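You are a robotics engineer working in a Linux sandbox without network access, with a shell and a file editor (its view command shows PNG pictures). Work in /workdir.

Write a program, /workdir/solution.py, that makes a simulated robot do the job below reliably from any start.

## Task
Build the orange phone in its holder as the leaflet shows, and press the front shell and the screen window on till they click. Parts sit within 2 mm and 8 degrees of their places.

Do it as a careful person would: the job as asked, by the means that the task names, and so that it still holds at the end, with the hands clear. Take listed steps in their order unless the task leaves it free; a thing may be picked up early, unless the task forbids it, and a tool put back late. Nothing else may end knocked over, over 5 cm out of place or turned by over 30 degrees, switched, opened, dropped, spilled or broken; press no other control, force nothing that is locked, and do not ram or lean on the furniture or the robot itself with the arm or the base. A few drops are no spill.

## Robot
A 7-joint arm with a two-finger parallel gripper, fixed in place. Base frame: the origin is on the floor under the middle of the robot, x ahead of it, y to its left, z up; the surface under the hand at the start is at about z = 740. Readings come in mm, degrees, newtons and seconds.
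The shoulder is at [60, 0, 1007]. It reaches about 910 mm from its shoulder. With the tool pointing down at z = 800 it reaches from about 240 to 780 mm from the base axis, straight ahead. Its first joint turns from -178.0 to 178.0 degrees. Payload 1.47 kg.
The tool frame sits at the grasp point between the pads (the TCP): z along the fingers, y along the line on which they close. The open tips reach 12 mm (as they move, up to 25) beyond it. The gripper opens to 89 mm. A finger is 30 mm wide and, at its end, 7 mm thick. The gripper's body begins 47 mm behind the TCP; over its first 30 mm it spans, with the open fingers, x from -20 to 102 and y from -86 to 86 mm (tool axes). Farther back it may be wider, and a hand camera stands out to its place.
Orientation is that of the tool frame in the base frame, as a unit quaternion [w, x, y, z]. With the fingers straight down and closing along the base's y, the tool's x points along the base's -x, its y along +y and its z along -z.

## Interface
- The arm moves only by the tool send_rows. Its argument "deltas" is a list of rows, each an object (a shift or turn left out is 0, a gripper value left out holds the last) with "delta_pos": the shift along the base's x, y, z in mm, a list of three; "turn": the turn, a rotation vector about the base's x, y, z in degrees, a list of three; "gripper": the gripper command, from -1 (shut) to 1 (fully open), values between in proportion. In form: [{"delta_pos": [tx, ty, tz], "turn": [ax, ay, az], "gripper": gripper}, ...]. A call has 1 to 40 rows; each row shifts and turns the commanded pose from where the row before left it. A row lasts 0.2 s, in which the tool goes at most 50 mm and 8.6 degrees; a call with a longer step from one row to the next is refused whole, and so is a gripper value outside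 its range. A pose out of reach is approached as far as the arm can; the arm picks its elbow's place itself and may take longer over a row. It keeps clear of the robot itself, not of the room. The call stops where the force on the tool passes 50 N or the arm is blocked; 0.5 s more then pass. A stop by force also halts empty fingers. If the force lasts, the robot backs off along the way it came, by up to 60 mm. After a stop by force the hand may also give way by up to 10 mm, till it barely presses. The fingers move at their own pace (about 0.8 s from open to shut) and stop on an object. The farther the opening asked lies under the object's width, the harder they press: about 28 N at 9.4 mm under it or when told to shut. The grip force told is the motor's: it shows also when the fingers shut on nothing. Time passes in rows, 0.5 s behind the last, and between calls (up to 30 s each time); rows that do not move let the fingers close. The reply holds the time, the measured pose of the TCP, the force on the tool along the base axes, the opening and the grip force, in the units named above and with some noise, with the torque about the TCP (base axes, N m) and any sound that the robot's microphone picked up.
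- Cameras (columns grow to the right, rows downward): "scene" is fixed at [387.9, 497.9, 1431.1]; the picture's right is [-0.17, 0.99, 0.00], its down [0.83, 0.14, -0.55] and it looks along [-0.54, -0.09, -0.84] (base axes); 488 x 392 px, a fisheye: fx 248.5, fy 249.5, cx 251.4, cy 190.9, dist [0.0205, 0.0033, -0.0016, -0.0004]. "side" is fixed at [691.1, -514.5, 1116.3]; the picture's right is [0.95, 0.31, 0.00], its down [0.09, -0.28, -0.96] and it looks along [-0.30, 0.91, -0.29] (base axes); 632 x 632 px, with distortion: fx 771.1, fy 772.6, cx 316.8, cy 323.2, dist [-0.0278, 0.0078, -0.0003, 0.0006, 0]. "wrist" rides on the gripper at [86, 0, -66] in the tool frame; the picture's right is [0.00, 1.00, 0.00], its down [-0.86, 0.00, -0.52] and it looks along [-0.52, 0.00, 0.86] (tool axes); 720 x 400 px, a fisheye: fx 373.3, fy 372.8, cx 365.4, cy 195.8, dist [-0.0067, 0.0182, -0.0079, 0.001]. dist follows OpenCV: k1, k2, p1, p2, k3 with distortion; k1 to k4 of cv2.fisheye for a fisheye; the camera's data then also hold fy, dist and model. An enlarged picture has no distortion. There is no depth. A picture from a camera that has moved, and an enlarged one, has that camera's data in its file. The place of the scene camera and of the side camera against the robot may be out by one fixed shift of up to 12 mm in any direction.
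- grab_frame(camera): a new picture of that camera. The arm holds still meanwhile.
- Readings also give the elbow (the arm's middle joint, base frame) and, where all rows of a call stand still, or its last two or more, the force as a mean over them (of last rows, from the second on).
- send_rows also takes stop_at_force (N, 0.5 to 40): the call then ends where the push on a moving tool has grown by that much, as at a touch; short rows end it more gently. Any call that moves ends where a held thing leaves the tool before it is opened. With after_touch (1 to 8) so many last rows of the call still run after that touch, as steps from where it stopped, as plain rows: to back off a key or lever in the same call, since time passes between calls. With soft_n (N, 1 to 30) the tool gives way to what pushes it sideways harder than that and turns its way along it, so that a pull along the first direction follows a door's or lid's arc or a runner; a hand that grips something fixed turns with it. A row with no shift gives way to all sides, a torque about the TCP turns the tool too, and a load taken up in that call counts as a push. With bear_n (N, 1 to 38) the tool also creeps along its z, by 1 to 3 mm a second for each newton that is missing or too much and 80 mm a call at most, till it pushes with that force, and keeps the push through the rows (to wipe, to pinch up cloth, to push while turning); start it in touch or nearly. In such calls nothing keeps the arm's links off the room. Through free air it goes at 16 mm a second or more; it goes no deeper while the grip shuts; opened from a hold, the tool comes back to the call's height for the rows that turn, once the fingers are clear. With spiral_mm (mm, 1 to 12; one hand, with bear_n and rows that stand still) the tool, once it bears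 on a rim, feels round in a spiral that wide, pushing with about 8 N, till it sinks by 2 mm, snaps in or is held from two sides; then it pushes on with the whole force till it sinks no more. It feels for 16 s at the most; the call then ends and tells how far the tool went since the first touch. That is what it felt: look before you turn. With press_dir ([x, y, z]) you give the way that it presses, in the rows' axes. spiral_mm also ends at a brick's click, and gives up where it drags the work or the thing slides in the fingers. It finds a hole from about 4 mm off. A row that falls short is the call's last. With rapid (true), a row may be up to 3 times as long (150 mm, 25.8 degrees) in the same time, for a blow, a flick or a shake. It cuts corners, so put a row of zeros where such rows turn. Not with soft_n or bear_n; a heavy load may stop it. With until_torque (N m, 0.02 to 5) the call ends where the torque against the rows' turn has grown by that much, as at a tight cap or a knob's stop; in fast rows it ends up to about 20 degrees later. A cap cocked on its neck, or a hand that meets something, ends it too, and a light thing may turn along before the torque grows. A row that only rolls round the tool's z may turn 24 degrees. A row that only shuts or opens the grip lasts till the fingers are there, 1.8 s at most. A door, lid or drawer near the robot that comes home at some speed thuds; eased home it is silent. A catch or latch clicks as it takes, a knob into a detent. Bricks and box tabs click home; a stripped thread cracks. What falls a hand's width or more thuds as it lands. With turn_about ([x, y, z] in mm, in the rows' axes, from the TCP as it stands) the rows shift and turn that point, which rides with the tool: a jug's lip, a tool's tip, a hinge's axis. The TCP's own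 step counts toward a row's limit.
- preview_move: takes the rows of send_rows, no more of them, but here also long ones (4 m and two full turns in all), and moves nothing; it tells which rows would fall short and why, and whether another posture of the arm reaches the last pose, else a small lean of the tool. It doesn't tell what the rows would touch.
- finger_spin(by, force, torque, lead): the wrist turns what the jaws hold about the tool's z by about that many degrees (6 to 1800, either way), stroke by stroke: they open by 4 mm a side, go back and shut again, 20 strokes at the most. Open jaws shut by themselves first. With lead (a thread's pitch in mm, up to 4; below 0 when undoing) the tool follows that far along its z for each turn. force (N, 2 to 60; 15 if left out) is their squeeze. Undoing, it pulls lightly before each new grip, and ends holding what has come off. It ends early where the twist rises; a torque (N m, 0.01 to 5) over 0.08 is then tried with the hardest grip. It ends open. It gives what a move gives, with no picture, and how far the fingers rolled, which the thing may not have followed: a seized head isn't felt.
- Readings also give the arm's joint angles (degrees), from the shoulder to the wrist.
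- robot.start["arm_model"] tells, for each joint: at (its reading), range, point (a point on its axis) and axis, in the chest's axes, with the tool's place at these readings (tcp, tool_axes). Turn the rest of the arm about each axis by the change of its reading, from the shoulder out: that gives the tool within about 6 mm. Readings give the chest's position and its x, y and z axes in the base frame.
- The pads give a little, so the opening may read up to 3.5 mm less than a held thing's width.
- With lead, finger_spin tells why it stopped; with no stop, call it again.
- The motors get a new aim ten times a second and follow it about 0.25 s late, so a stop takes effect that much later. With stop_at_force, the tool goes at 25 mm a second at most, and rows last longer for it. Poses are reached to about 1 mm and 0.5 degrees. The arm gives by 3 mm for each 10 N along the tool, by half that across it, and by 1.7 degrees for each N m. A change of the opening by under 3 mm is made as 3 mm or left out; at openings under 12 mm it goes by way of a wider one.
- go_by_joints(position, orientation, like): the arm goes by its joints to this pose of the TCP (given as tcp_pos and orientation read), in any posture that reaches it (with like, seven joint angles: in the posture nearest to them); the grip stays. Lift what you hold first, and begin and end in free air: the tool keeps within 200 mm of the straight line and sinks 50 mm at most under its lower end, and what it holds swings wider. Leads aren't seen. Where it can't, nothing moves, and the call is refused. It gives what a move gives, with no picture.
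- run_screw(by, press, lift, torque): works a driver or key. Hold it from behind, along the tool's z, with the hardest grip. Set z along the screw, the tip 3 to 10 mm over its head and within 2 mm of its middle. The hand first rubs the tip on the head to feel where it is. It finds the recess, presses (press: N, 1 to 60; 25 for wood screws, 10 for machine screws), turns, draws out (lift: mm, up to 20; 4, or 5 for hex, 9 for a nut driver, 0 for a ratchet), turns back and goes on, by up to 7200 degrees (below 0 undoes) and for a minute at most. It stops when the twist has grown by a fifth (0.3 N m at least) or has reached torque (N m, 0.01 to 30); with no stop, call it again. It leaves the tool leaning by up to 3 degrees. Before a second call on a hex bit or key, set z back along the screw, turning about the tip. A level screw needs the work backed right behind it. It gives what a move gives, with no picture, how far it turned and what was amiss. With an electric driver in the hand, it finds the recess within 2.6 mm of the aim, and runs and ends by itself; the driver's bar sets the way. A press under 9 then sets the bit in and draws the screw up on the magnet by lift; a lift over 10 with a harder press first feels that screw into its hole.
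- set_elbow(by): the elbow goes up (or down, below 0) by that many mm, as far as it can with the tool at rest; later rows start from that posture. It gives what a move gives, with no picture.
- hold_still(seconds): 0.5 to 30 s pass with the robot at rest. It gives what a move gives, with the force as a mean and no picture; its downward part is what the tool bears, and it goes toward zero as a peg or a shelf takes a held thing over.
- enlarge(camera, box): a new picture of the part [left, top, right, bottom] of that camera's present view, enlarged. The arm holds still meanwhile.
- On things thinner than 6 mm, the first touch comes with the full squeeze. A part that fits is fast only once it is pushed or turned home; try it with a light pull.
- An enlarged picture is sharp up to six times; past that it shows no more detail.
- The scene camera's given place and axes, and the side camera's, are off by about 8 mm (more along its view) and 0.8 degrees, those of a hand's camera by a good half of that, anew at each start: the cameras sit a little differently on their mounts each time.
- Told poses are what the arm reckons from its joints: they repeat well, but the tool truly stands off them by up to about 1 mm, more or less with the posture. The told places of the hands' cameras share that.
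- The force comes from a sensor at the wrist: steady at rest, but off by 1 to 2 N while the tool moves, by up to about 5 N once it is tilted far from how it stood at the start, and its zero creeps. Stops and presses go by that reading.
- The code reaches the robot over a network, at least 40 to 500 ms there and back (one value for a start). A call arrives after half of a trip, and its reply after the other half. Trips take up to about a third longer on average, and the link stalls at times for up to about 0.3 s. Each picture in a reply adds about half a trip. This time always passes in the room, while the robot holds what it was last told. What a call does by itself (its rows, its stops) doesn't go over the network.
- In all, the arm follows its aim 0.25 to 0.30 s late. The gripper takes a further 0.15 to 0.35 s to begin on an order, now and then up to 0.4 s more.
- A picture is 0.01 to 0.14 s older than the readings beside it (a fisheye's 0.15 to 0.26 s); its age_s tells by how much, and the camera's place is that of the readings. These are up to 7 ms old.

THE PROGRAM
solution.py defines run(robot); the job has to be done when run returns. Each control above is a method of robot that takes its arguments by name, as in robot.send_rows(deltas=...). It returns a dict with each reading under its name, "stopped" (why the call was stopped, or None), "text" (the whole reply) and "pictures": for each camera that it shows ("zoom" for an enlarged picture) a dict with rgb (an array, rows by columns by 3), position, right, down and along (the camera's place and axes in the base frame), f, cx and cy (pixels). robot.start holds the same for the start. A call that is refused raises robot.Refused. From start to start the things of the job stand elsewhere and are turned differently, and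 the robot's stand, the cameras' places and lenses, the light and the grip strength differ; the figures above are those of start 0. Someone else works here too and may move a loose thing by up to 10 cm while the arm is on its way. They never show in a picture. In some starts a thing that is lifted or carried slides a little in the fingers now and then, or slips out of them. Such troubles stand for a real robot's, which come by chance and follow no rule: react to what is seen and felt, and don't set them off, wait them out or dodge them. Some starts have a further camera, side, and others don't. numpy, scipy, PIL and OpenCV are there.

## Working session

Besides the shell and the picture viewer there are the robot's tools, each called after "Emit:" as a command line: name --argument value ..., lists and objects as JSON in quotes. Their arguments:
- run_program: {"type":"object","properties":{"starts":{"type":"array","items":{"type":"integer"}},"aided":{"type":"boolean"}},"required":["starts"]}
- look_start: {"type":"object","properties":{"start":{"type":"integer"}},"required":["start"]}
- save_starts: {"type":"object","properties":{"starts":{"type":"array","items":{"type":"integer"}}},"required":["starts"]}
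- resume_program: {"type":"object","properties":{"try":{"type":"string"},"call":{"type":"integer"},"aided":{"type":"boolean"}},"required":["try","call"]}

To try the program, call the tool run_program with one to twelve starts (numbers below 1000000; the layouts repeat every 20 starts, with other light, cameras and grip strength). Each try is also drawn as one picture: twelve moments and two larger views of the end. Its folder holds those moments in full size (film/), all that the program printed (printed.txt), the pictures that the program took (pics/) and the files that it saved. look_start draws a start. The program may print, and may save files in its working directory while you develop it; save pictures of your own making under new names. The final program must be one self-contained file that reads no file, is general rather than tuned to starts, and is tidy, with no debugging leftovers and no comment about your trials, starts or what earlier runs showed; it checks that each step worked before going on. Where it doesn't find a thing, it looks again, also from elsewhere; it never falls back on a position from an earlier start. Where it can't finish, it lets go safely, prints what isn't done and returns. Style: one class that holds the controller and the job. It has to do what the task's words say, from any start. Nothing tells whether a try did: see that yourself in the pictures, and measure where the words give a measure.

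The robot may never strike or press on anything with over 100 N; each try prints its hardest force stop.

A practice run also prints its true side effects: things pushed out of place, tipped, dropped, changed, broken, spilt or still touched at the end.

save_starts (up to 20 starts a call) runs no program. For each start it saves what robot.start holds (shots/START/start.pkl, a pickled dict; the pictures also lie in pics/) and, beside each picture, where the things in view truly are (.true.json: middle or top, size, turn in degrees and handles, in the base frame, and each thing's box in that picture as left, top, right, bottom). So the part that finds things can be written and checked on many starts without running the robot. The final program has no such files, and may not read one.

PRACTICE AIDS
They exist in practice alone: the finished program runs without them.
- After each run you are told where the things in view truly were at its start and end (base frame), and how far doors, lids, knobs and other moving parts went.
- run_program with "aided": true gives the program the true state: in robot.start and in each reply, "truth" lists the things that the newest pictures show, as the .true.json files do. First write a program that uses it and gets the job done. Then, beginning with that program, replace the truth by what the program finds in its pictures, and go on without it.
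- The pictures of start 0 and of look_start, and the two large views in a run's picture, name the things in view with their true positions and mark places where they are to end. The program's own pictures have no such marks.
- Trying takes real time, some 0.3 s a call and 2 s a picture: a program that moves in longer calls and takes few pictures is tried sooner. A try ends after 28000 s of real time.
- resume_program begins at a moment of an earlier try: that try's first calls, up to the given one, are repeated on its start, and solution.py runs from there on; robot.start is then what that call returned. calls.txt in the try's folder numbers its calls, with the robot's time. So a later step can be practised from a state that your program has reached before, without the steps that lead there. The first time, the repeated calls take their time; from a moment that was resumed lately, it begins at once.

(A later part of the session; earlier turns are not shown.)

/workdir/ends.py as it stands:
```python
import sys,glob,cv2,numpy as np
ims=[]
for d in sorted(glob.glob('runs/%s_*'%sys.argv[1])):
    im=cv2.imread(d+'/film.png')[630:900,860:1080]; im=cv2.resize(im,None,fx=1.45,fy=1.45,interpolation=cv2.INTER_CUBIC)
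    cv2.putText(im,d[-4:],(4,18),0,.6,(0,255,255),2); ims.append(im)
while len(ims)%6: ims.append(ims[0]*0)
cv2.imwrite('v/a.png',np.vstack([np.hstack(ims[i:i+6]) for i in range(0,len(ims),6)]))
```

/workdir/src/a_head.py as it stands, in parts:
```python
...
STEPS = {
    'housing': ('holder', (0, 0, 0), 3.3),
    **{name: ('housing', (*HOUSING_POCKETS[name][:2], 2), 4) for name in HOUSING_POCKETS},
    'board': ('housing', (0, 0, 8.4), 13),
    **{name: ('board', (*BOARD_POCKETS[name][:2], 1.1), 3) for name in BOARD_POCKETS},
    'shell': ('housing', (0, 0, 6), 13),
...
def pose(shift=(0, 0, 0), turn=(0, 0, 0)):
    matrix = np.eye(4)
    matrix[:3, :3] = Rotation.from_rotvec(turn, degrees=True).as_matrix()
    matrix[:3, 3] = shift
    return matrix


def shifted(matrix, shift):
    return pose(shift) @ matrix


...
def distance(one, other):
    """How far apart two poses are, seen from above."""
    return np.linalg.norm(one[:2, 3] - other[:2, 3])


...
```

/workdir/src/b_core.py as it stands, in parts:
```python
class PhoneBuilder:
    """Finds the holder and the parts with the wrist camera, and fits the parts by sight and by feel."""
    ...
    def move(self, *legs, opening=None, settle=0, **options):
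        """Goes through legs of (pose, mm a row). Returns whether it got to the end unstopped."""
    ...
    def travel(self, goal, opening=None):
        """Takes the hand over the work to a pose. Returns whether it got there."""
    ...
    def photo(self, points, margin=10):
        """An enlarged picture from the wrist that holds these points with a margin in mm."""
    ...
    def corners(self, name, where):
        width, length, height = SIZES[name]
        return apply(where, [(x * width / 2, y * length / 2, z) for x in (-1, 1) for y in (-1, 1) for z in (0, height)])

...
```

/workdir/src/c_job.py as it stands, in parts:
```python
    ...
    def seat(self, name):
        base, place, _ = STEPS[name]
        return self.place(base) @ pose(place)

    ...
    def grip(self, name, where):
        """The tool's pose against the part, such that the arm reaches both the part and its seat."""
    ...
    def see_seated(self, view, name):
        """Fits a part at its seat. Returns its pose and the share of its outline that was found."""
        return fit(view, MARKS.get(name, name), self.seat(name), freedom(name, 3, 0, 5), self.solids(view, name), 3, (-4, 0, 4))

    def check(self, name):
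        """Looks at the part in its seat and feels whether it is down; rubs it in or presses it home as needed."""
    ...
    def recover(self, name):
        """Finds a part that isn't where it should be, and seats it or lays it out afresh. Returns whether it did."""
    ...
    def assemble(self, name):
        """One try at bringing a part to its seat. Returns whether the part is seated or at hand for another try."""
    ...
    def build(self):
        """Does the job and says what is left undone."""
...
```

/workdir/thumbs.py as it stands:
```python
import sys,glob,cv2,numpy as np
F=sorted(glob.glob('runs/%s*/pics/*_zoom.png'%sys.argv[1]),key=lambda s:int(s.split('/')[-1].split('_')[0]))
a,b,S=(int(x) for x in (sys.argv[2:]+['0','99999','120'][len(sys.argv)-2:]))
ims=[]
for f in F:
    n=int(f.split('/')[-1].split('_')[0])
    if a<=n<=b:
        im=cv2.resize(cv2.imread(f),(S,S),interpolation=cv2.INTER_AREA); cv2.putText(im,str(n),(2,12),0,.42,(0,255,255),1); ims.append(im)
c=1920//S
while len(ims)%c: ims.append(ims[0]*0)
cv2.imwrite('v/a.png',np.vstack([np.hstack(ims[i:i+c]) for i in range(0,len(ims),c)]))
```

View /workdir/v/c.png

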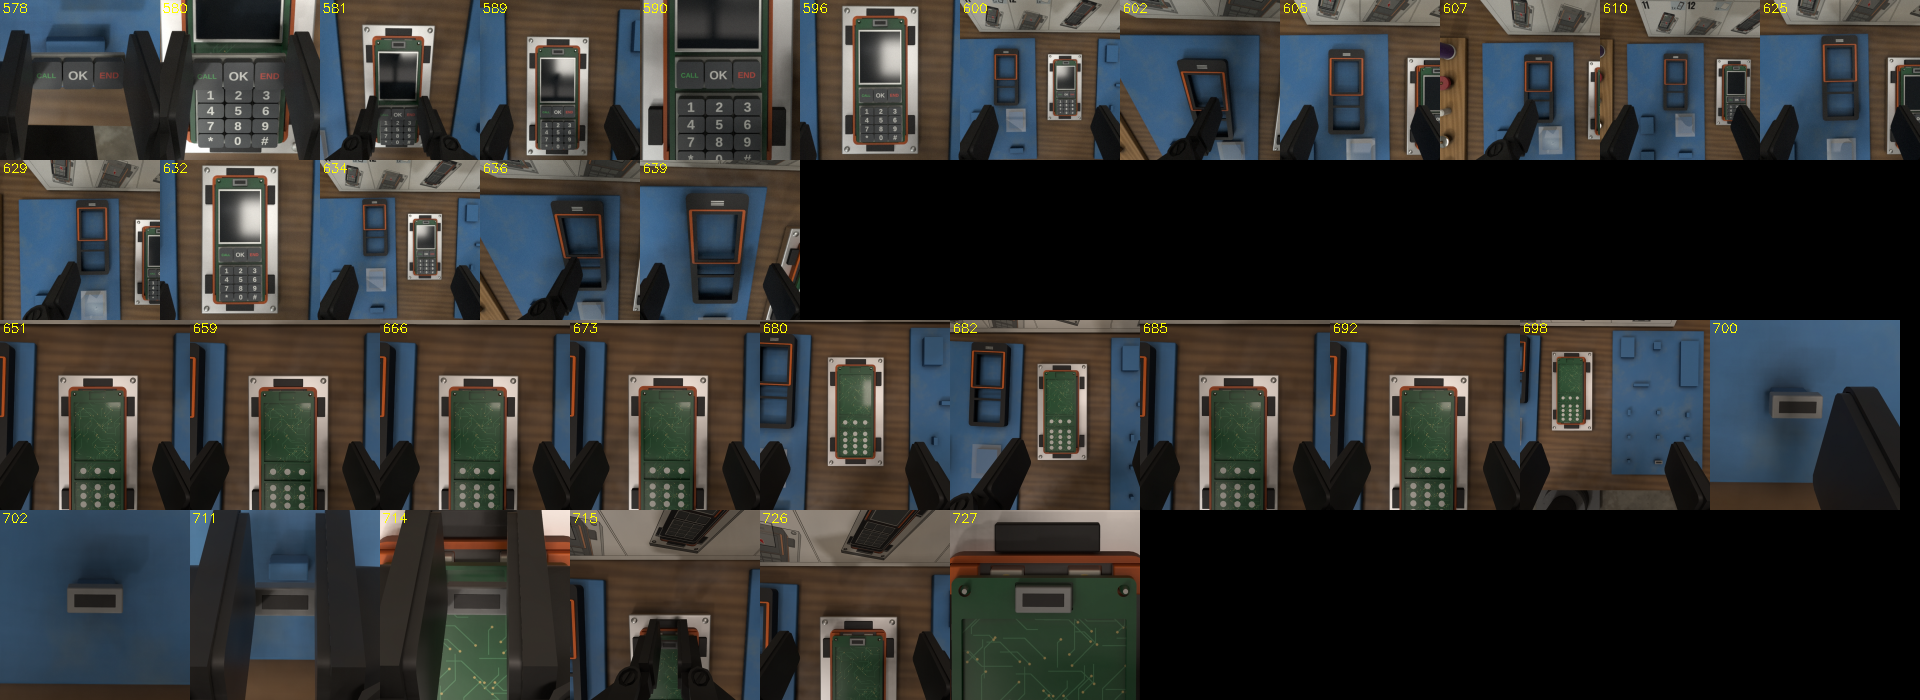

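Emit:
run_program --starts '[1352,1353,1354,1355,1356,1357,1358,1359,1363,1367,1369,1373]'

```text
start 1352: the program ran to its end; ended at 1213 s after 626 calls; force stops 0; side effects: none; picture: runs/053_start1352/film.png
truly, at the start (base frame, mm): rear housing middle [426.0, 519.0, 752.0], turned -46.0 degrees; phone cell middle [676.0, 304.0, 756.0], turned -47.0 degrees; ringer middle [720.0, 263.0, 756.0], turned -47.0 degrees; vibrator motor middle [583.0, 211.0, 756.0], turned -47.0 degrees; rear camera middle [624.0, 167.0, 756.0], turned -47.0 degrees; torch diode middle [547.0, 176.0, 756.0], turned -47.0 degrees; torch diode middle [588.0, 133.0, 756.0], turned -47.0 degrees; earphone connector middle [662.0, 121.0, 756.0], turned -47.0 degrees; aerial strip middle [640.0, 232.0, 756.0], turned -47.0 degrees; charging connector middle [628.0, 88.0, 756.0], turned -47.0 degrees; mouthpiece capsule middle [510.0, 142.0, 756.0], turned -47.0 degrees; main board middle [739.0, 191.0, 754.0], turned -47.0 degrees; phone screen middle [336.0, 431.0, 755.0], turned -46.0 degrees; earpiece middle [551.0, 98.0, 755.0], turned -47.0 degrees; call key strip middle [347.0, 314.0, 757.0], turned -46.0 degrees; number pad middle [281.0, 377.0, 757.0], turned -46.0 degrees
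truly, at the end (base frame, mm): rear housing middle [534.0, 335.0, 756.0], turned -45.0 degrees; phone cell middle [524.0, 325.0, 755.0], turned -45.0 degrees; ringer middle [545.0, 364.0, 755.0], turned -45.0 degrees; vibrator motor middle [564.0, 343.0, 755.0], turned -45.0 degrees; rear camera middle [568.0, 367.0, 755.0], turned -44.0 degrees; torch diode middle [583.0, 370.0, 755.0], turned -45.0 degrees; torch diode middle [568.0, 386.0, 755.0], turned -45.0 degrees; earphone connector middle [553.0, 383.0, 755.0], turned -45.0 degrees; aerial strip middle [498.0, 301.0, 755.0], turned -45.0 degrees; charging connector middle [486.0, 297.0, 755.0], turned -45.0 degrees; mouthpiece capsule middle [499.0, 285.0, 755.0], turned -44.0 degrees; main board middle [534.0, 335.0, 760.0], turned -45.0 degrees; phone screen middle [550.0, 352.0, 762.0], turned -45.0 degrees; earpiece middle [575.0, 376.0, 762.0], turned -45.0 degrees; call key strip middle [523.0, 324.0, 763.0], turned -45.0 degrees; number pad middle [503.0, 304.0, 763.0], turned -45.0 degrees

start 1353: the program ran to its end; ended at 1576 s after 797 calls; force stops 0; side effects: none; picture: runs/053_start1353/film.png
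truly, at the start (base frame, mm): rear housing middle [444.0, 416.0, 752.0], turned -43.0 degrees; phone cell middle [700.0, 212.0, 756.0], turned -45.0 degrees; ringer middle [745.0, 172.0, 756.0], turned -45.0 degrees; vibrator motor middle [609.0, 116.0, 756.0], turned -45.0 degrees; rear camera middle [652.0, 73.0, 756.0], turned -45.0 degrees; torch diode middle [574.0, 80.0, 756.0], turned -45.0 degrees; torch diode middle [616.0, 38.0, 756.0], turned -45.0 degrees; earphone connector middle [691.0, 28.0, 756.0], turned -45.0 degrees; aerial strip middle [666.0, 138.0, 756.0], turned -45.0 degrees; charging connector middle [657.0, -6.0, 756.0], turned -45.0 degrees; mouthpiece capsule middle [539.0, 45.0, 756.0], turned -45.0 degrees; main board middle [766.0, 100.0, 754.0], turned -45.0 degrees; phone screen middle [359.0, 324.0, 755.0], turned -43.0 degrees; earpiece middle [581.0, 3.0, 755.0], turned -45.0 degrees; call key strip middle [376.0, 207.0, 757.0], turned -43.0 degrees; number pad middle [306.0, 267.0, 757.0], turned -43.0 degrees
truly, at the end (base frame, mm): rear housing middle [568.0, 229.0, 756.0], turned -45.0 degrees; phone cell middle [558.0, 219.0, 755.0], turned -45.0 degrees; ringer middle [579.0, 258.0, 755.0], turned -46.0 degrees; vibrator motor middle [598.0, 237.0, 755.0], turned -46.0 degrees; rear camera middle [602.0, 261.0, 755.0], turned -45.0 degrees; torch diode middle [618.0, 264.0, 755.0], turned -43.0 degrees; torch diode middle [602.0, 279.0, 755.0], turned 135.0 degrees; earphone connector middle [588.0, 276.0, 755.0], turned -45.0 degrees; aerial strip middle [533.0, 194.0, 755.0], turned -45.0 degrees; charging connector middle [521.0, 192.0, 755.0], turned -45.0 degrees; mouthpiece capsule middle [533.0, 179.0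, 755.0], turned -44.0 degrees; main board middle [568.0, 229.0, 760.0], turned -45.0 degrees; phone screen middle [585.0, 246.0, 762.0], turned -45.0 degrees; earpiece middle [609.0, 271.0, 762.0], turned -45.0 degrees; call key strip middle [557.0, 219.0, 763.0], turned -45.0 degrees; number pad middle [537.0, 198.0, 763.0], turned -45.0 degrees
The left diode does not sit right; looking for it.

start 1354: the program ran to its end; ended at 1320 s after 659 calls; force stops 0; side effects: none; picture: runs/053_start1354/film.png
truly, at the start (base frame, mm): rear housing middle [435.0, 418.0, 752.0], turned -44.0 degrees; phone cell middle [700.0, 215.0, 756.0], turned -50.0 degrees; ringer middle [742.0, 172.0, 756.0], turned -50.0 degrees; vibrator motor middle [601.0, 128.0, 756.0], turned -50.0 degrees; rear camera middle [640.0, 82.0, 756.0], turned -50.0 degrees; torch diode middle [563.0, 96.0, 756.0], turned -50.0 degrees; torch diode middle [601.0, 50.0, 756.0], turned -50.0 degrees; earphone connector middle [675.0, 33.0, 756.0], turned -50.0 degrees; aerial strip middle [660.0, 145.0, 756.0], turned -50.0 degrees; charging connector middle [638.0, 2.0, 756.0], turned -50.0 degrees; mouthpiece capsule middle [524.0, 64.0, 756.0], turned -50.0 degrees; main board middle [756.0, 98.0, 754.0], turned -50.0 degrees; phone screen middle [347.0, 328.0, 755.0], turned -44.0 degrees; earpiece middle [563.0, 18.0, 755.0], turned -50.0 degrees; call key strip middle [362.0, 210.0, 757.0], turned -44.0 degrees; number pad middle [294.0, 272.0, 757.0], turned -44.0 degrees
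truly, at the end (base frame, mm): rear housing middle [568.0, 229.0, 756.0], turned -45.0 degrees; phone cell middle [558.0, 220.0, 755.0], turned -45.0 degrees; ringer middle [580.0, 258.0, 755.0], turned -46.0 degrees; vibrator motor middle [599.0, 237.0, 755.0], turned -45.0 degrees; rear camera middle [603.0, 261.0, 755.0], turned -45.0 degrees; torch diode middle [618.0, 264.0, 755.0], turned -45.0 degrees; torch diode middle [603.0, 280.0, 755.0], turned -45.0 degrees; earphone connector middle [589.0, 276.0, 755.0], turned -46.0 degrees; aerial strip middle [534.0, 195.0, 755.0], turned -45.0 degrees; charging connector middle [521.0, 192.0, 755.0], turned -45.0 degrees; mouthpiece capsule middle [533.0, 179.0, 755.0], turned -45.0 degrees; main board middle [568.0, 230.0, 760.0], turned -45.0 degrees; phone screen middle [585.0, 247.0, 762.0], turned -45.0 degrees; earpiece middle [609.0, 271.0, 762.0], turned -45.0 degrees; call key strip middle [558.0, 220.0, 763.0], turned -45.0 degrees; number pad middle [537.0, 199.0, 763.0], turned -45.0 degrees

start 1355: the program ran to its end; ended at 1488 s after 720 calls; force stops 0; side effects: none; picture: runs/053_start1355/film.png
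truly, at the start (base frame, mm): rear housing middle [453.0, 339.0, 752.0], turned -51.0 degrees; phone cell middle [705.0, 136.0, 756.0], turned -46.0 degrees; ringer middle [750.0, 96.0, 756.0], turned -46.0 degrees; vibrator motor middle [614.0, 41.0, 756.0], turned -46.0 degrees; rear camera middle [656.0, -2.0, 756.0], turned -46.0 degrees; torch diode middle [578.0, 6.0, 756.0], turned -46.0 degrees; torch diode middle [620.0, -37.0, 756.0], turned -46.0 degrees; earphone connector middle [695.0, -48.0, 756.0], turned -46.0 degrees; aerial strip middle [671.0, 63.0, 756.0], turned -46.0 degrees; charging connector middle [661.0, -81.0, 756.0], turned -46.0 degrees; mouthpiece capsule middle [542.0, -29.0, 756.0], turned -46.0 degrees; main board middle [771.0, 24.0, 754.0], turned -46.0 degrees; phone screen middle [355.0, 260.0, 755.0], turned -51.0 degrees; earpiece middle [584.0, -72.0, 755.0], turned -46.0 degrees; call key strip middle [355.0, 142.0, 757.0], turned -51.0 degrees; number pad middle [295.0, 212.0, 757.0], turned -51.0 degrees
truly, at the end (base frame, mm): rear housing middle [568.0, 158.0, 756.0], turned -45.0 degrees; phone cell middle [558.0, 148.0, 755.0], turned -45.0 degrees; ringer middle [580.0, 186.0, 755.0], turned -48.0 degrees; vibrator motor middle [599.0, 166.0, 755.0], turned -45.0 degrees; rear camera middle [603.0, 190.0, 755.0], turned -45.0 degrees; torch diode middle [618.0, 193.0, 755.0], turned -45.0 degrees; torch diode middle [603.0, 208.0, 755.0], turned -46.0 degrees; earphone connector middle [588.0, 205.0, 755.0], turned -45.0 degrees; aerial strip middle [534.0, 124.0, 755.0], turned -45.0 degrees; charging connector middle [521.0, 120.0, 755.0], turned -45.0 degrees; mouthpiece capsule middle [534.0, 108.0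, 755.0], turned -47.0 degrees; main board middle [568.0, 158.0, 760.0], turned -45.0 degrees; phone screen middle [585.0, 175.0, 762.0], turned -45.0 degrees; earpiece middle [609.0, 200.0, 762.0], turned -45.0 degrees; call key strip middle [558.0, 148.0, 763.0], turned -45.0 degrees; number pad middle [537.0, 128.0, 763.0], turned -45.0 degrees
The call keys did not reach its seat; looking for it.

start 1356: the program ran to its end; ended at 1413 s after 624 calls; force stops 0; side effects: none; picture: runs/053_start1356/film.png
truly, at the start (base frame, mm): rear housing middle [399.0, 525.0, 752.0], turned -44.0 degrees; phone cell middle [676.0, 307.0, 756.0], turned -43.0 degrees; ringer middle [722.0, 269.0, 756.0], turned -43.0 degrees; vibrator motor middle [588.0, 209.0, 756.0], turned -43.0 degrees; rear camera middle [631.0, 167.0, 756.0], turned -43.0 degrees; torch diode middle [553.0, 172.0, 756.0], turned -43.0 degrees; torch diode middle [597.0, 131.0, 756.0], turned -43.0 degrees; earphone connector middle [672.0, 123.0, 756.0], turned -43.0 degrees; aerial strip middle [644.0, 233.0, 756.0], turned -43.0 degrees; charging connector middle [639.0, 88.0, 756.0], turned -43.0 degrees; mouthpiece capsule middle [519.0, 136.0, 756.0], turned -43.0 degrees; main board middle [745.0, 197.0, 754.0], turned -43.0 degrees; phone screen middle [311.0, 434.0, 755.0], turned -44.0 degrees; earpiece middle [563.0, 95.0, 755.0], turned -43.0 degrees; call key strip middle [326.0, 317.0, 757.0], turned -44.0 degrees; number pad middle [258.0, 379.0, 757.0], turned -44.0 degrees
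truly, at the end (base frame, mm): rear housing middle [533.0, 335.0, 756.0], turned -45.0 degrees; phone cell middle [523.0, 325.0, 755.0], turned -45.0 degrees; ringer middle [544.0, 364.0, 755.0], turned -46.0 degrees; vibrator motor middle [563.0, 343.0, 755.0], turned -45.0 degrees; rear camera middle [567.0, 367.0, 755.0], turned -45.0 degrees; torch diode middle [567.0, 385.0, 755.0], turned -45.0 degrees; torch diode middle [583.0, 370.0, 755.0], turned -46.0 degrees; earphone connector middle [553.0, 382.0, 755.0], turned -45.0 degrees; aerial strip middle [498.0, 301.0, 755.0], turned -45.0 degrees; charging connector middle [485.0, 298.0, 755.0], turned -45.0 degrees; mouthpiece capsule middle [498.0, 284.0, 755.0], turned -42.0 degrees; main board middle [532.0, 335.0, 760.0], turned -45.0 degrees; phone screen middle [549.0, 352.0, 762.0], turned -45.0 degrees; earpiece middle [574.0, 376.0, 762.0], turned -45.0 degrees; call key strip middle [522.0, 325.0, 763.0], turned -45.0 degrees; number pad middle [502.0, 304.0, 763.0], turned -45.0 degrees

start 1357: the program ran to its end; ended at 1522 s after 663 calls; force stops 0; side effects: none; picture: runs/053_start1357/film.png
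truly, at the start (base frame, mm): rear housing middle [424.0, 383.0, 752.0], turned -45.0 degrees; phone cell middle [681.0, 169.0, 756.0], turned -47.0 degrees; ringer middle [724.0, 128.0, 756.0], turned -47.0 degrees; vibrator motor middle [587.0, 77.0, 756.0], turned -47.0 degrees; rear camera middle [628.0, 33.0, 756.0], turned -47.0 degrees; torch diode middle [550.0, 43.0, 756.0], turned -47.0 degrees; torch diode middle [591.0, -1.0, 756.0], turned -47.0 degrees; earphone connector middle [666.0, -14.0, 756.0], turned -47.0 degrees; aerial strip middle [644.0, 97.0, 756.0], turned -47.0 degrees; charging connector middle [630.0, -47.0, 756.0], turned -47.0 degrees; mouthpiece capsule middle [514.0, 8.0, 756.0], turned -47.0 degrees; main board middle [743.0, 55.0, 754.0], turned -47.0 degrees; phone screen middle [334.0, 293.0, 755.0], turned -45.0 degrees; earpiece middle [554.0, -35.0, 755.0], turned -47.0 degrees; call key strip middle [347.0, 176.0, 757.0], turned -45.0 degrees; number pad middle [280.0, 239.0, 757.0], turned -45.0 degrees
truly, at the end (base frame, mm): rear housing middle [533.0, 194.0, 756.0], turned -45.0 degrees; phone cell middle [523.0, 184.0, 755.0], turned -45.0 degrees; ringer middle [544.0, 222.0, 755.0], turned -46.0 degrees; vibrator motor middle [563.0, 202.0, 755.0], turned -45.0 degrees; rear camera middle [567.0, 225.0, 755.0], turned -45.0 degrees; torch diode middle [583.0, 228.0, 755.0], turned -45.0 degrees; torch diode middle [567.0, 244.0, 755.0], turned -45.0 degrees; earphone connector middle [553.0, 241.0, 755.0], turned -45.0 degrees; aerial strip middle [498.0, 159.0, 755.0], turned -45.0 degrees; charging connector middle [485.0, 156.0, 755.0], turned -44.0 degrees; mouthpiece capsule middle [498.0, 143.0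, 755.0], turned -46.0 degrees; main board middle [533.0, 194.0, 760.0], turned -45.0 degrees; phone screen middle [550.0, 211.0, 762.0], turned -45.0 degrees; earpiece middle [574.0, 235.0, 762.0], turned -45.0 degrees; call key strip middle [523.0, 184.0, 763.0], turned -45.0 degrees; number pad middle [502.0, 163.0, 763.0], turned -45.0 degrees

start 1358: the program ran to its end; ended at 1261 s after 649 calls; force stops 0; side effects: none; picture: runs/053_start1358/film.png
truly, at the start (base frame, mm): rear housing middle [338.0, 509.0, 752.0], turned -44.0 degrees; phone cell middle [594.0, 325.0, 756.0], turned -44.0 degrees; ringer middle [640.0, 287.0, 756.0], turned -44.0 degrees; vibrator motor middle [505.0, 227.0, 756.0], turned -44.0 degrees; rear camera middle [549.0, 186.0, 756.0], turned -44.0 degrees; torch diode middle [471.0, 191.0, 756.0], turned -44.0 degrees; torch diode middle [514.0, 150.0, 756.0], turned -44.0 degrees; earphone connector middle [589.0, 141.0, 756.0], turned -44.0 degrees; aerial strip middle [561.0, 251.0, 756.0], turned -44.0 degrees; charging connector middle [556.0, 107.0, 756.0], turned -44.0 degrees; mouthpiece capsule middle [436.0, 155.0, 756.0], turned -44.0 degrees; main board middle [663.0, 215.0, 754.0], turned -44.0 degrees; phone screen middle [251.0, 418.0, 755.0], turned -44.0 degrees; earpiece middle [479.0, 114.0, 755.0], turned -44.0 degrees; call key strip middle [266.0, 301.0, 757.0], turned -44.0 degrees; number pad middle [198.0, 363.0, 757.0], turned -44.0 degrees
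truly, at the end (base frame, mm): rear housing middle [462.0, 335.0, 756.0], turned -45.0 degrees; phone cell middle [452.0, 325.0, 755.0], turned -45.0 degrees; ringer middle [473.0, 363.0, 755.0], turned -53.0 degrees; vibrator motor middle [493.0, 343.0, 755.0], turned -45.0 degrees; rear camera middle [496.0, 367.0, 755.0], turned -45.0 degrees; torch diode middle [512.0, 370.0, 755.0], turned -45.0 degrees; torch diode middle [497.0, 386.0, 755.0], turned -45.0 degrees; earphone connector middle [482.0, 382.0, 755.0], turned -45.0 degrees; aerial strip middle [427.0, 300.0, 755.0], turned -45.0 degrees; charging connector middle [414.0, 297.0, 755.0], turned -45.0 degrees; mouthpiece capsule middle [427.0, 285.0, 755.0], turned -45.0 degrees; main board middle [462.0, 335.0, 760.0], turned -45.0 degrees; phone screen middle [479.0, 353.0, 762.0], turned -45.0 degrees; earpiece middle [503.0, 376.0, 762.0], turned -45.0 degrees; call key strip middle [452.0, 325.0, 763.0], turned -45.0 degrees; number pad middle [431.0, 305.0, 763.0], turned -45.0 degrees

start 1359: the program ran to its end; ended at 1392 s after 639 calls; force stops 0; side effects: none; picture: runs/053_start1359/film.png
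truly, at the start (base frame, mm): rear housing middle [303.0, 496.0, 752.0], turned -44.0 degrees; phone cell middle [563.0, 270.0, 756.0], turned -45.0 degrees; ringer middle [608.0, 230.0, 756.0], turned -45.0 degrees; vibrator motor middle [472.0, 174.0, 756.0], turned -45.0 degrees; rear camera middle [515.0, 131.0, 756.0], turned -45.0 degrees; torch diode middle [437.0, 138.0, 756.0], turned -45.0 degrees; torch diode middle [479.0, 96.0, 756.0], turned -45.0 degrees; earphone connector middle [554.0, 86.0, 756.0], turned -45.0 degrees; aerial strip middle [529.0, 196.0, 756.0], turned -45.0 degrees; charging connector middle [520.0, 52.0, 756.0], turned -45.0 degrees; mouthpiece capsule middle [402.0, 103.0, 756.0], turned -45.0 degrees; main board middle [629.0, 158.0, 754.0], turned -45.0 degrees; phone screen middle [216.0, 404.0, 755.0], turned -44.0 degrees; earpiece middle [444.0, 61.0, 755.0], turned -45.0 degrees; call key strip middle [232.0, 287.0, 757.0], turned -44.0 degrees; number pad middle [163.0, 349.0, 757.0], turned -44.0 degrees
truly, at the end (base frame, mm): rear housing middle [427.0, 300.0, 756.0], turned -45.0 degrees; phone cell middle [416.0, 290.0, 755.0], turned -45.0 degrees; ringer middle [438.0, 328.0, 755.0], turned -46.0 degrees; vibrator motor middle [457.0, 308.0, 755.0], turned -45.0 degrees; rear camera middle [461.0, 332.0, 755.0], turned -45.0 degrees; torch diode middle [477.0, 334.0, 755.0], turned -45.0 degrees; torch diode middle [461.0, 350.0, 755.0], turned -45.0 degrees; earphone connector middle [447.0, 347.0, 755.0], turned -45.0 degrees; aerial strip middle [392.0, 266.0, 755.0], turned -45.0 degrees; charging connector middle [379.0, 262.0, 755.0], turned -45.0 degrees; mouthpiece capsule middle [392.0, 249.0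, 755.0], turned -44.0 degrees; main board middle [427.0, 300.0, 760.0], turned -45.0 degrees; phone screen middle [443.0, 316.0, 762.0], turned -45.0 degrees; earpiece middle [468.0, 341.0, 762.0], turned -45.0 degrees; call key strip middle [416.0, 290.0, 763.0], turned -45.0 degrees; number pad middle [396.0, 269.0, 763.0], turned -45.0 degrees

start 1363: the program ran to its end; ended at 1696 s after 708 calls; force stops 0; side effects: none; picture: runs/053_start1363/film.png
truly, at the start (base frame, mm): rear housing middle [519.0, 483.0, 752.0], turned -45.0 degrees; phone cell middle [769.0, 294.0, 756.0], turned -47.0 degrees; ringer middle [813.0, 253.0, 756.0], turned -47.0 degrees; vibrator motor middle [676.0, 200.0, 756.0], turned -47.0 degrees; rear camera middle [717.0, 157.0, 756.0], turned -47.0 degrees; torch diode middle [640.0, 166.0, 756.0], turned -47.0 degrees; torch diode middle [681.0, 122.0, 756.0], turned -47.0 degrees; earphone connector middle [756.0, 110.0, 756.0], turned -47.0 degrees; aerial strip middle [733.0, 221.0, 756.0], turned -47.0 degrees; charging connector middle [721.0, 77.0, 756.0], turned -47.0 degrees; mouthpiece capsule middle [604.0, 131.0, 756.0], turned -47.0 degrees; main board middle [833.0, 180.0, 754.0], turned -47.0 degrees; phone screen middle [430.0, 393.0, 755.0], turned -45.0 degrees; earpiece middle [645.0, 88.0, 755.0], turned -47.0 degrees; call key strip middle [444.0, 276.0, 757.0], turned -45.0 degrees; number pad middle [376.0, 338.0, 757.0], turned -45.0 degrees
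truly, at the end (base frame, mm): rear housing middle [639.0, 299.0, 756.0], turned -45.0 degrees; phone cell middle [629.0, 290.0, 755.0], turned -45.0 degrees; ringer middle [650.0, 328.0, 755.0], turned -46.0 degrees; vibrator motor middle [669.0, 307.0, 755.0], turned -45.0 degrees; rear camera middle [674.0, 331.0, 755.0], turned -44.0 degrees; torch diode middle [673.0, 349.0, 755.0], turned -45.0 degrees; torch diode middle [689.0, 334.0, 755.0], turned -45.0 degrees; earphone connector middle [659.0, 346.0, 755.0], turned -44.0 degrees; aerial strip middle [604.0, 264.0, 755.0], turned -45.0 degrees; charging connector middle [591.0, 262.0, 755.0], turned -45.0 degrees; mouthpiece capsule middle [605.0, 249.0, 755.0], turned -45.0 degrees; main board middle [639.0, 299.0, 760.0], turned -45.0 degrees; phone screen middle [656.0, 316.0, 762.0], turned -45.0 degrees; earpiece middle [680.0, 341.0, 762.0], turned -45.0 degrees; call key strip middle [628.0, 290.0, 763.0], turned -45.0 degrees; number pad middle [608.0, 269.0, 763.0], turned -45.0 degrees
The screen did not reach its seat; looking for it.

start 1367: the program ran to its end; ended at 1362 s after 643 calls; force stops 0; side effects: none; picture: runs/053_start1367/film.png
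truly, at the start (base frame, mm): rear housing middle [519.0, 396.0, 752.0], turned -44.0 degrees; phone cell middle [773.0, 204.0, 756.0], turned -47.0 degrees; ringer middle [817.0, 162.0, 756.0], turned -47.0 degrees; vibrator motor middle [679.0, 111.0, 756.0], turned -47.0 degrees; rear camera middle [719.0, 67.0, 756.0], turned -47.0 degrees; torch diode middle [642.0, 77.0, 756.0], turned -47.0 degrees; torch diode middle [682.0, 33.0, 756.0], turned -47.0 degrees; earphone connector middle [757.0, 20.0, 756.0], turned -47.0 degrees; aerial strip middle [736.0, 131.0, 756.0], turned -47.0 degrees; charging connector middle [722.0, -12.0, 756.0], turned -47.0 degrees; mouthpiece capsule middle [605.0, 43.0, 756.0], turned -47.0 degrees; main board middle [835.0, 89.0, 754.0], turned -47.0 degrees; phone screen middle [431.0, 305.0, 755.0], turned -44.0 degrees; earpiece middle [646.0, -1.0, 755.0], turned -47.0 degrees; call key strip middle [446.0, 188.0, 757.0], turned -44.0 degrees; number pad middle [378.0, 250.0, 757.0], turned -44.0 degrees
truly, at the end (base frame, mm): rear housing middle [639.0, 229.0, 756.0], turned -45.0 degrees; phone cell middle [629.0, 219.0, 755.0], turned -46.0 degrees; ringer middle [650.0, 258.0, 755.0], turned -48.0 degrees; vibrator motor middle [669.0, 237.0, 755.0], turned -44.0 degrees; rear camera middle [674.0, 261.0, 755.0], turned -45.0 degrees; torch diode middle [689.0, 264.0, 755.0], turned -45.0 degrees; torch diode middle [674.0, 279.0, 755.0], turned -47.0 degrees; earphone connector middle [659.0, 276.0, 755.0], turned -45.0 degrees; aerial strip middle [605.0, 194.0, 755.0], turned -45.0 degrees; charging connector middle [592.0, 191.0, 755.0], turned -44.0 degrees; mouthpiece capsule middle [605.0, 179.0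, 755.0], turned -46.0 degrees; main board middle [639.0, 229.0, 760.0], turned -45.0 degrees; phone screen middle [656.0, 247.0, 762.0], turned -45.0 degrees; earpiece middle [681.0, 271.0, 762.0], turned -45.0 degrees; call key strip middle [629.0, 219.0, 763.0], turned -45.0 degrees; number pad middle [608.0, 199.0, 763.0], turned -45.0 degrees

start 1369: the program ran to its end; ended at 1401 s after 651 calls; force stops 0; side effects: none; picture: runs/053_start1369/film.png
truly, at the start (base frame, mm): rear housing middle [421.0, 448.0, 752.0], turned -47.0 degrees; phone cell middle [648.0, 251.0, 756.0], turned -44.0 degrees; ringer middle [694.0, 212.0, 756.0], turned -44.0 degrees; vibrator motor middle [560.0, 153.0, 756.0], turned -44.0 degrees; rear camera middle [603.0, 112.0, 756.0], turned -44.0 degrees; torch diode middle [525.0, 117.0, 756.0], turned -44.0 degrees; torch diode middle [568.0, 76.0, 756.0], turned -44.0 degrees; earphone connector middle [643.0, 67.0, 756.0], turned -44.0 degrees; aerial strip middle [616.0, 177.0, 756.0], turned -44.0 degrees; charging connector middle [610.0, 32.0, 756.0], turned -44.0 degrees; mouthpiece capsule middle [490.0, 81.0, 756.0], turned -44.0 degrees; main board middle [717.0, 140.0, 754.0], turned -44.0 degrees; phone screen middle [329.0, 361.0, 755.0], turned -47.0 degrees; earpiece middle [533.0, 40.0, 755.0], turned -44.0 degrees; call key strip middle [339.0, 244.0, 757.0], turned -47.0 degrees; number pad middle [273.0, 308.0, 757.0], turned -47.0 degrees
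truly, at the end (base frame, mm): rear housing middle [533.0, 264.0, 756.0], turned -45.0 degrees; phone cell middle [523.0, 254.0, 755.0], turned -45.0 degrees; ringer middle [544.0, 293.0, 755.0], turned -45.0 degrees; vibrator motor middle [564.0, 272.0, 755.0], turned -45.0 degrees; rear camera middle [568.0, 296.0, 755.0], turned -45.0 degrees; torch diode middle [583.0, 299.0, 755.0], turned -44.0 degrees; torch diode middle [567.0, 314.0, 755.0], turned -45.0 degrees; earphone connector middle [553.0, 311.0, 755.0], turned -45.0 degrees; aerial strip middle [499.0, 229.0, 755.0], turned -45.0 degrees; charging connector middle [485.0, 226.0, 755.0], turned -45.0 degrees; mouthpiece capsule middle [498.0, 214.0, 755.0], turned -45.0 degrees; main board middle [532.0, 264.0, 760.0], turned -45.0 degrees; phone screen middle [549.0, 281.0, 762.0], turned -45.0 degrees; earpiece middle [574.0, 306.0, 762.0], turned -45.0 degrees; call key strip middle [522.0, 254.0, 763.0], turned -45.0 degrees; number pad middle [502.0, 234.0, 763.0], turned -45.0 degrees

start 1373: the program ran to its end; ended at 1402 s after 620 calls; force stops 0; side effects: none; picture: runs/053_start1373/film.png
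truly, at the start (base frame, mm): rear housing middle [444.0, 416.0, 752.0], turned -43.0 degrees; phone cell middle [700.0, 212.0, 756.0], turned -45.0 degrees; ringer middle [745.0, 172.0, 756.0], turned -45.0 degrees; vibrator motor middle [609.0, 116.0, 756.0], turned -45.0 degrees; rear camera middle [652.0, 73.0, 756.0], turned -45.0 degrees; torch diode middle [574.0, 80.0, 756.0], turned -45.0 degrees; torch diode middle [616.0, 38.0, 756.0], turned -45.0 degrees; earphone connector middle [691.0, 28.0, 756.0], turned -45.0 degrees; aerial strip middle [666.0, 138.0, 756.0], turned -45.0 degrees; charging connector middle [657.0, -6.0, 756.0], turned -45.0 degrees; mouthpiece capsule middle [539.0, 45.0, 756.0], turned -45.0 degrees; main board middle [766.0, 100.0, 754.0], turned -45.0 degrees; phone screen middle [359.0, 324.0, 755.0], turned -43.0 degrees; earpiece middle [581.0, 3.0, 755.0], turned -45.0 degrees; call key strip middle [376.0, 207.0, 757.0], turned -43.0 degrees; number pad middle [306.0, 267.0, 757.0], turned -43.0 degrees
truly, at the end (base frame, mm): rear housing middle [568.0, 229.0, 756.0], turned -45.0 degrees; phone cell middle [558.0, 219.0, 755.0], turned -45.0 degrees; ringer middle [579.0, 258.0, 755.0], turned -46.0 degrees; vibrator motor middle [598.0, 237.0, 755.0], turned -45.0 degrees; rear camera middle [603.0, 261.0, 755.0], turned -45.0 degrees; torch diode middle [603.0, 279.0, 755.0], turned -44.0 degrees; torch diode middle [618.0, 263.0, 755.0], turned -45.0 degrees; earphone connector middle [588.0, 276.0, 755.0], turned -45.0 degrees; aerial strip middle [533.0, 194.0, 755.0], turned -45.0 degrees; charging connector middle [520.0, 192.0, 755.0], turned -45.0 degrees; mouthpiece capsule middle [533.0, 179.0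, 755.0], turned -46.0 degrees; main board middle [567.0, 229.0, 760.0], turned -45.0 degrees; phone screen middle [584.0, 246.0, 762.0], turned -45.0 degrees; earpiece middle [608.0, 271.0, 762.0], turned -45.0 degrees; call key strip middle [557.0, 219.0, 763.0], turned -45.0 degrees; number pad middle [537.0, 198.0, 763.0], turned -45.0 degrees
```

```bash
cd /workdir; python thumbs.py 053_start1353 235 420 150; cp v/a.png v/b1.png; python thumbs.py 053_start1355 590 700 150; cp v/a.png v/b2.png; python thumbs.py 053_start1363 490 590 150; cp v/a.png v/b3.png; python - <<'E'
import cv2,numpy as np
cv2.imwrite('/workdir/v/c.png',np.vstack([cv2.imread('/workdir/v/b%d.png'%i) for i in (1,2,3)]))
E
python ends.py 053
```

```text
(no output)
```

View /workdir/v/a.png

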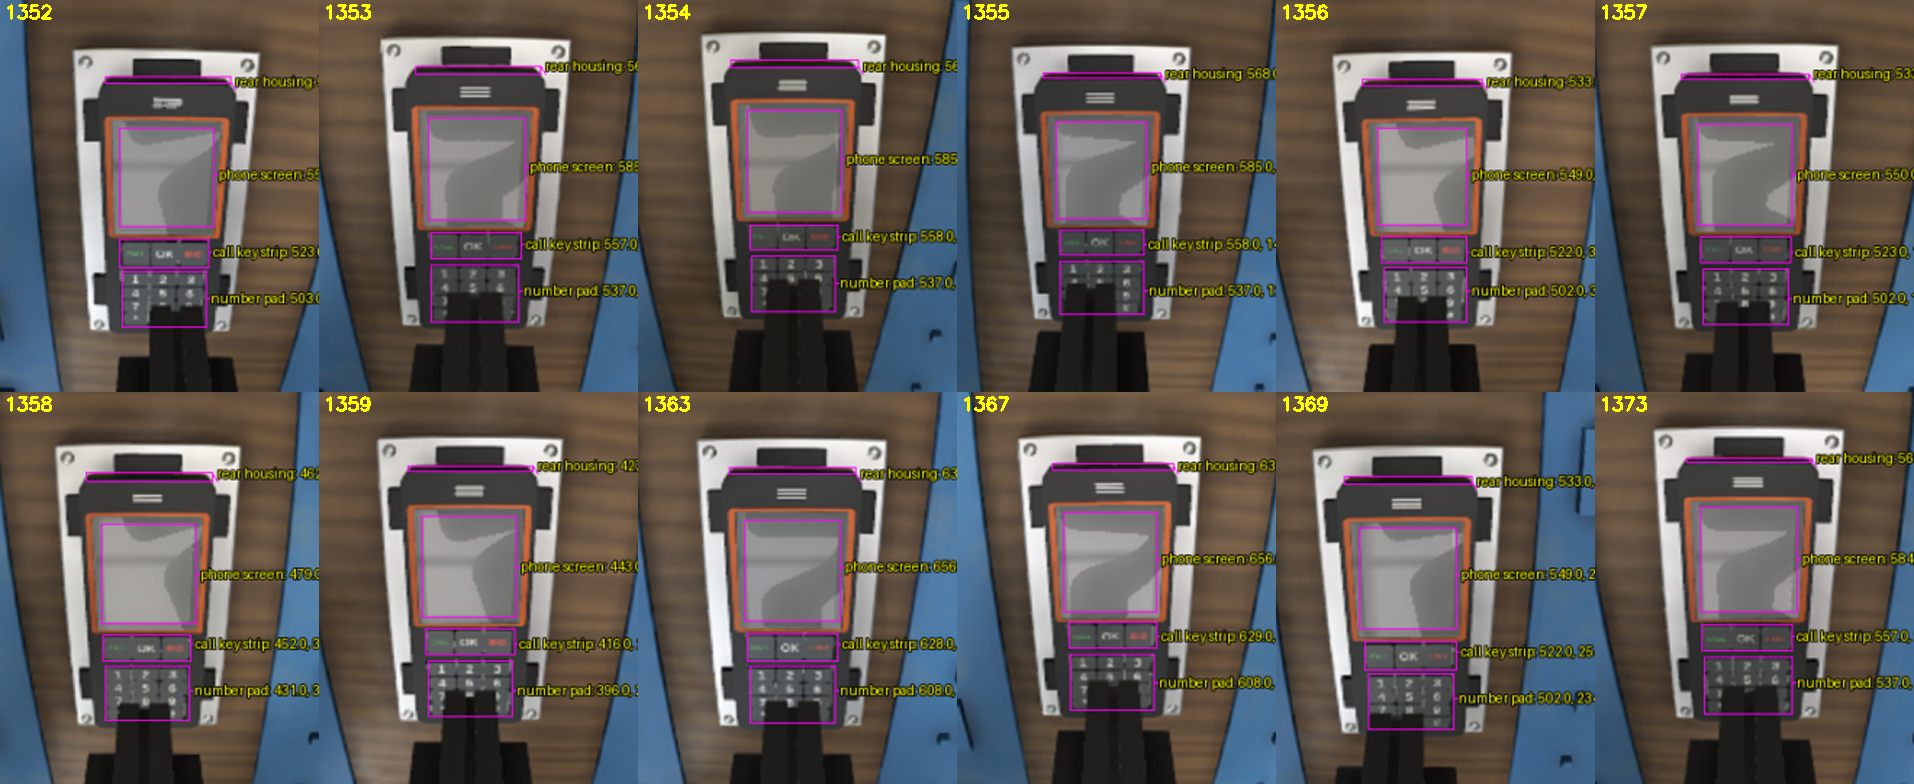

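View /workdir/v/c.png

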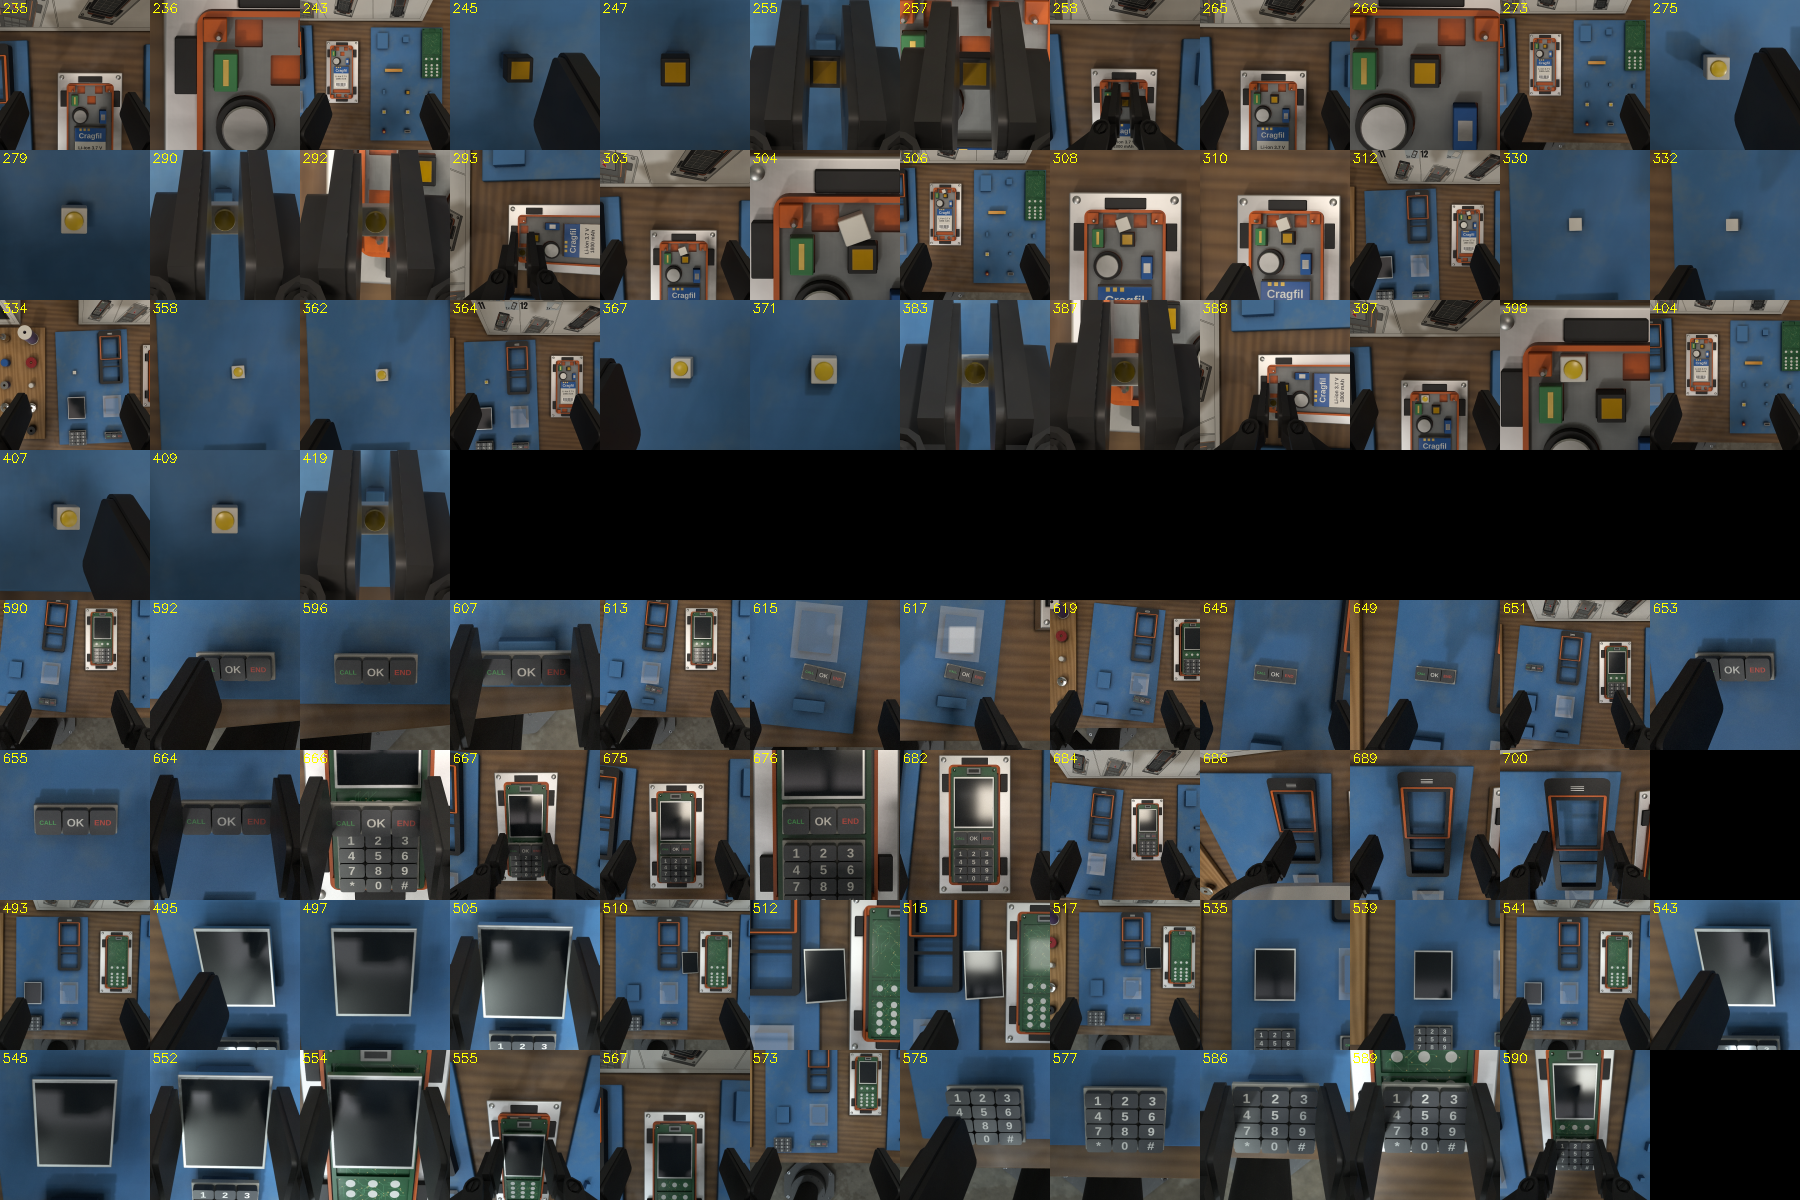

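```bash
cd /workdir/src; cat mk.sh; cat > z_rel.py <<'E'


import pickle,sys,time,collections
VAR={'base':(6.5,.7,0,14.3),'level':(0,.7,0,14.3),'floor':(6.5,-.3,0,14.3),'steep':(13,-.3,0,14.3),'soft':(6.5,.7,7,14.3),'wide':(6.5,.7,0,19)}
def experiment(b):
    b.assemble('housing'); t0=time.time(); rng=np.random.default_rng(int(b.reply['clock']*10)); b.N=collections.Counter(); b.L=[]
    for name in ('left diode','right diode'):
        STEPS[name]=('housing',(2,47,2),4); fails=0
        while time.time()-t0<1500:
            if name not in b.fitted:
                fails+=1
                if fails>4 or not b.assemble(name): break
                continue
            fails=0; seat=b.seat(name); grip=b.grip(name,seat); last=None
            b.travel(shifted(seat@grip,(0,0,8)),opening=14.3); b.move((shifted(seat@grip,(0,0,2)),2))
            while time.time()-t0<1500:
                k=rng.choice(['base',*VAR]); tip,h,shut,op=VAR[k]
                b.aim=b.aim; b.move((seat@grip,1),settle=1); b.move(opening=shut)
                if not 8.3<b.reply['opening']<9.5:
                    o=b.reply['opening']; b.move(opening=16); b.move((shifted(b.aim,(0,0,14)),4)); b.move(opening=60)
                    v=b.photo(b.corners(name,seat),30); w,f=b.see_seated(v,name)
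                    b.L.append((last,o,round(f,2),round(distance(w,seat),1))); del b.fitted[name]
                    if not b.check(name) and not b.recover(name): fails=9
                    break
                b.move((seat@pose((0,0,h+4.5*np.sin(np.radians(tip))),(tip,0,0))@grip,1.5)); F=b.reply['contact_force']
                b.move(opening=op); b.N[str(k)]+=1; last=(str(k),F)
def run(robot):
    b=PhoneBuilder(robot); PhoneBuilder.finish=experiment
    so=sys.stdout; sys.stdout=open('log.txt','w',buffering=1)
    try: b.build()
    finally: sys.stdout=so; print(dict(b.N),b.L); pickle.dump((b.N,b.L),open('res.pkl','wb'))
E
cat a_head.py b_core.py c_job.py z_rel.py > ../solution.py; python -m py_compile ../solution.py
```

```text
#!/bin/bash
cd /workdir/src; { cat a_head.py b_core.py c_job.py z_dev.py; echo "$1"; } > ../solution.py; python -m py_compile ../solution.py
```

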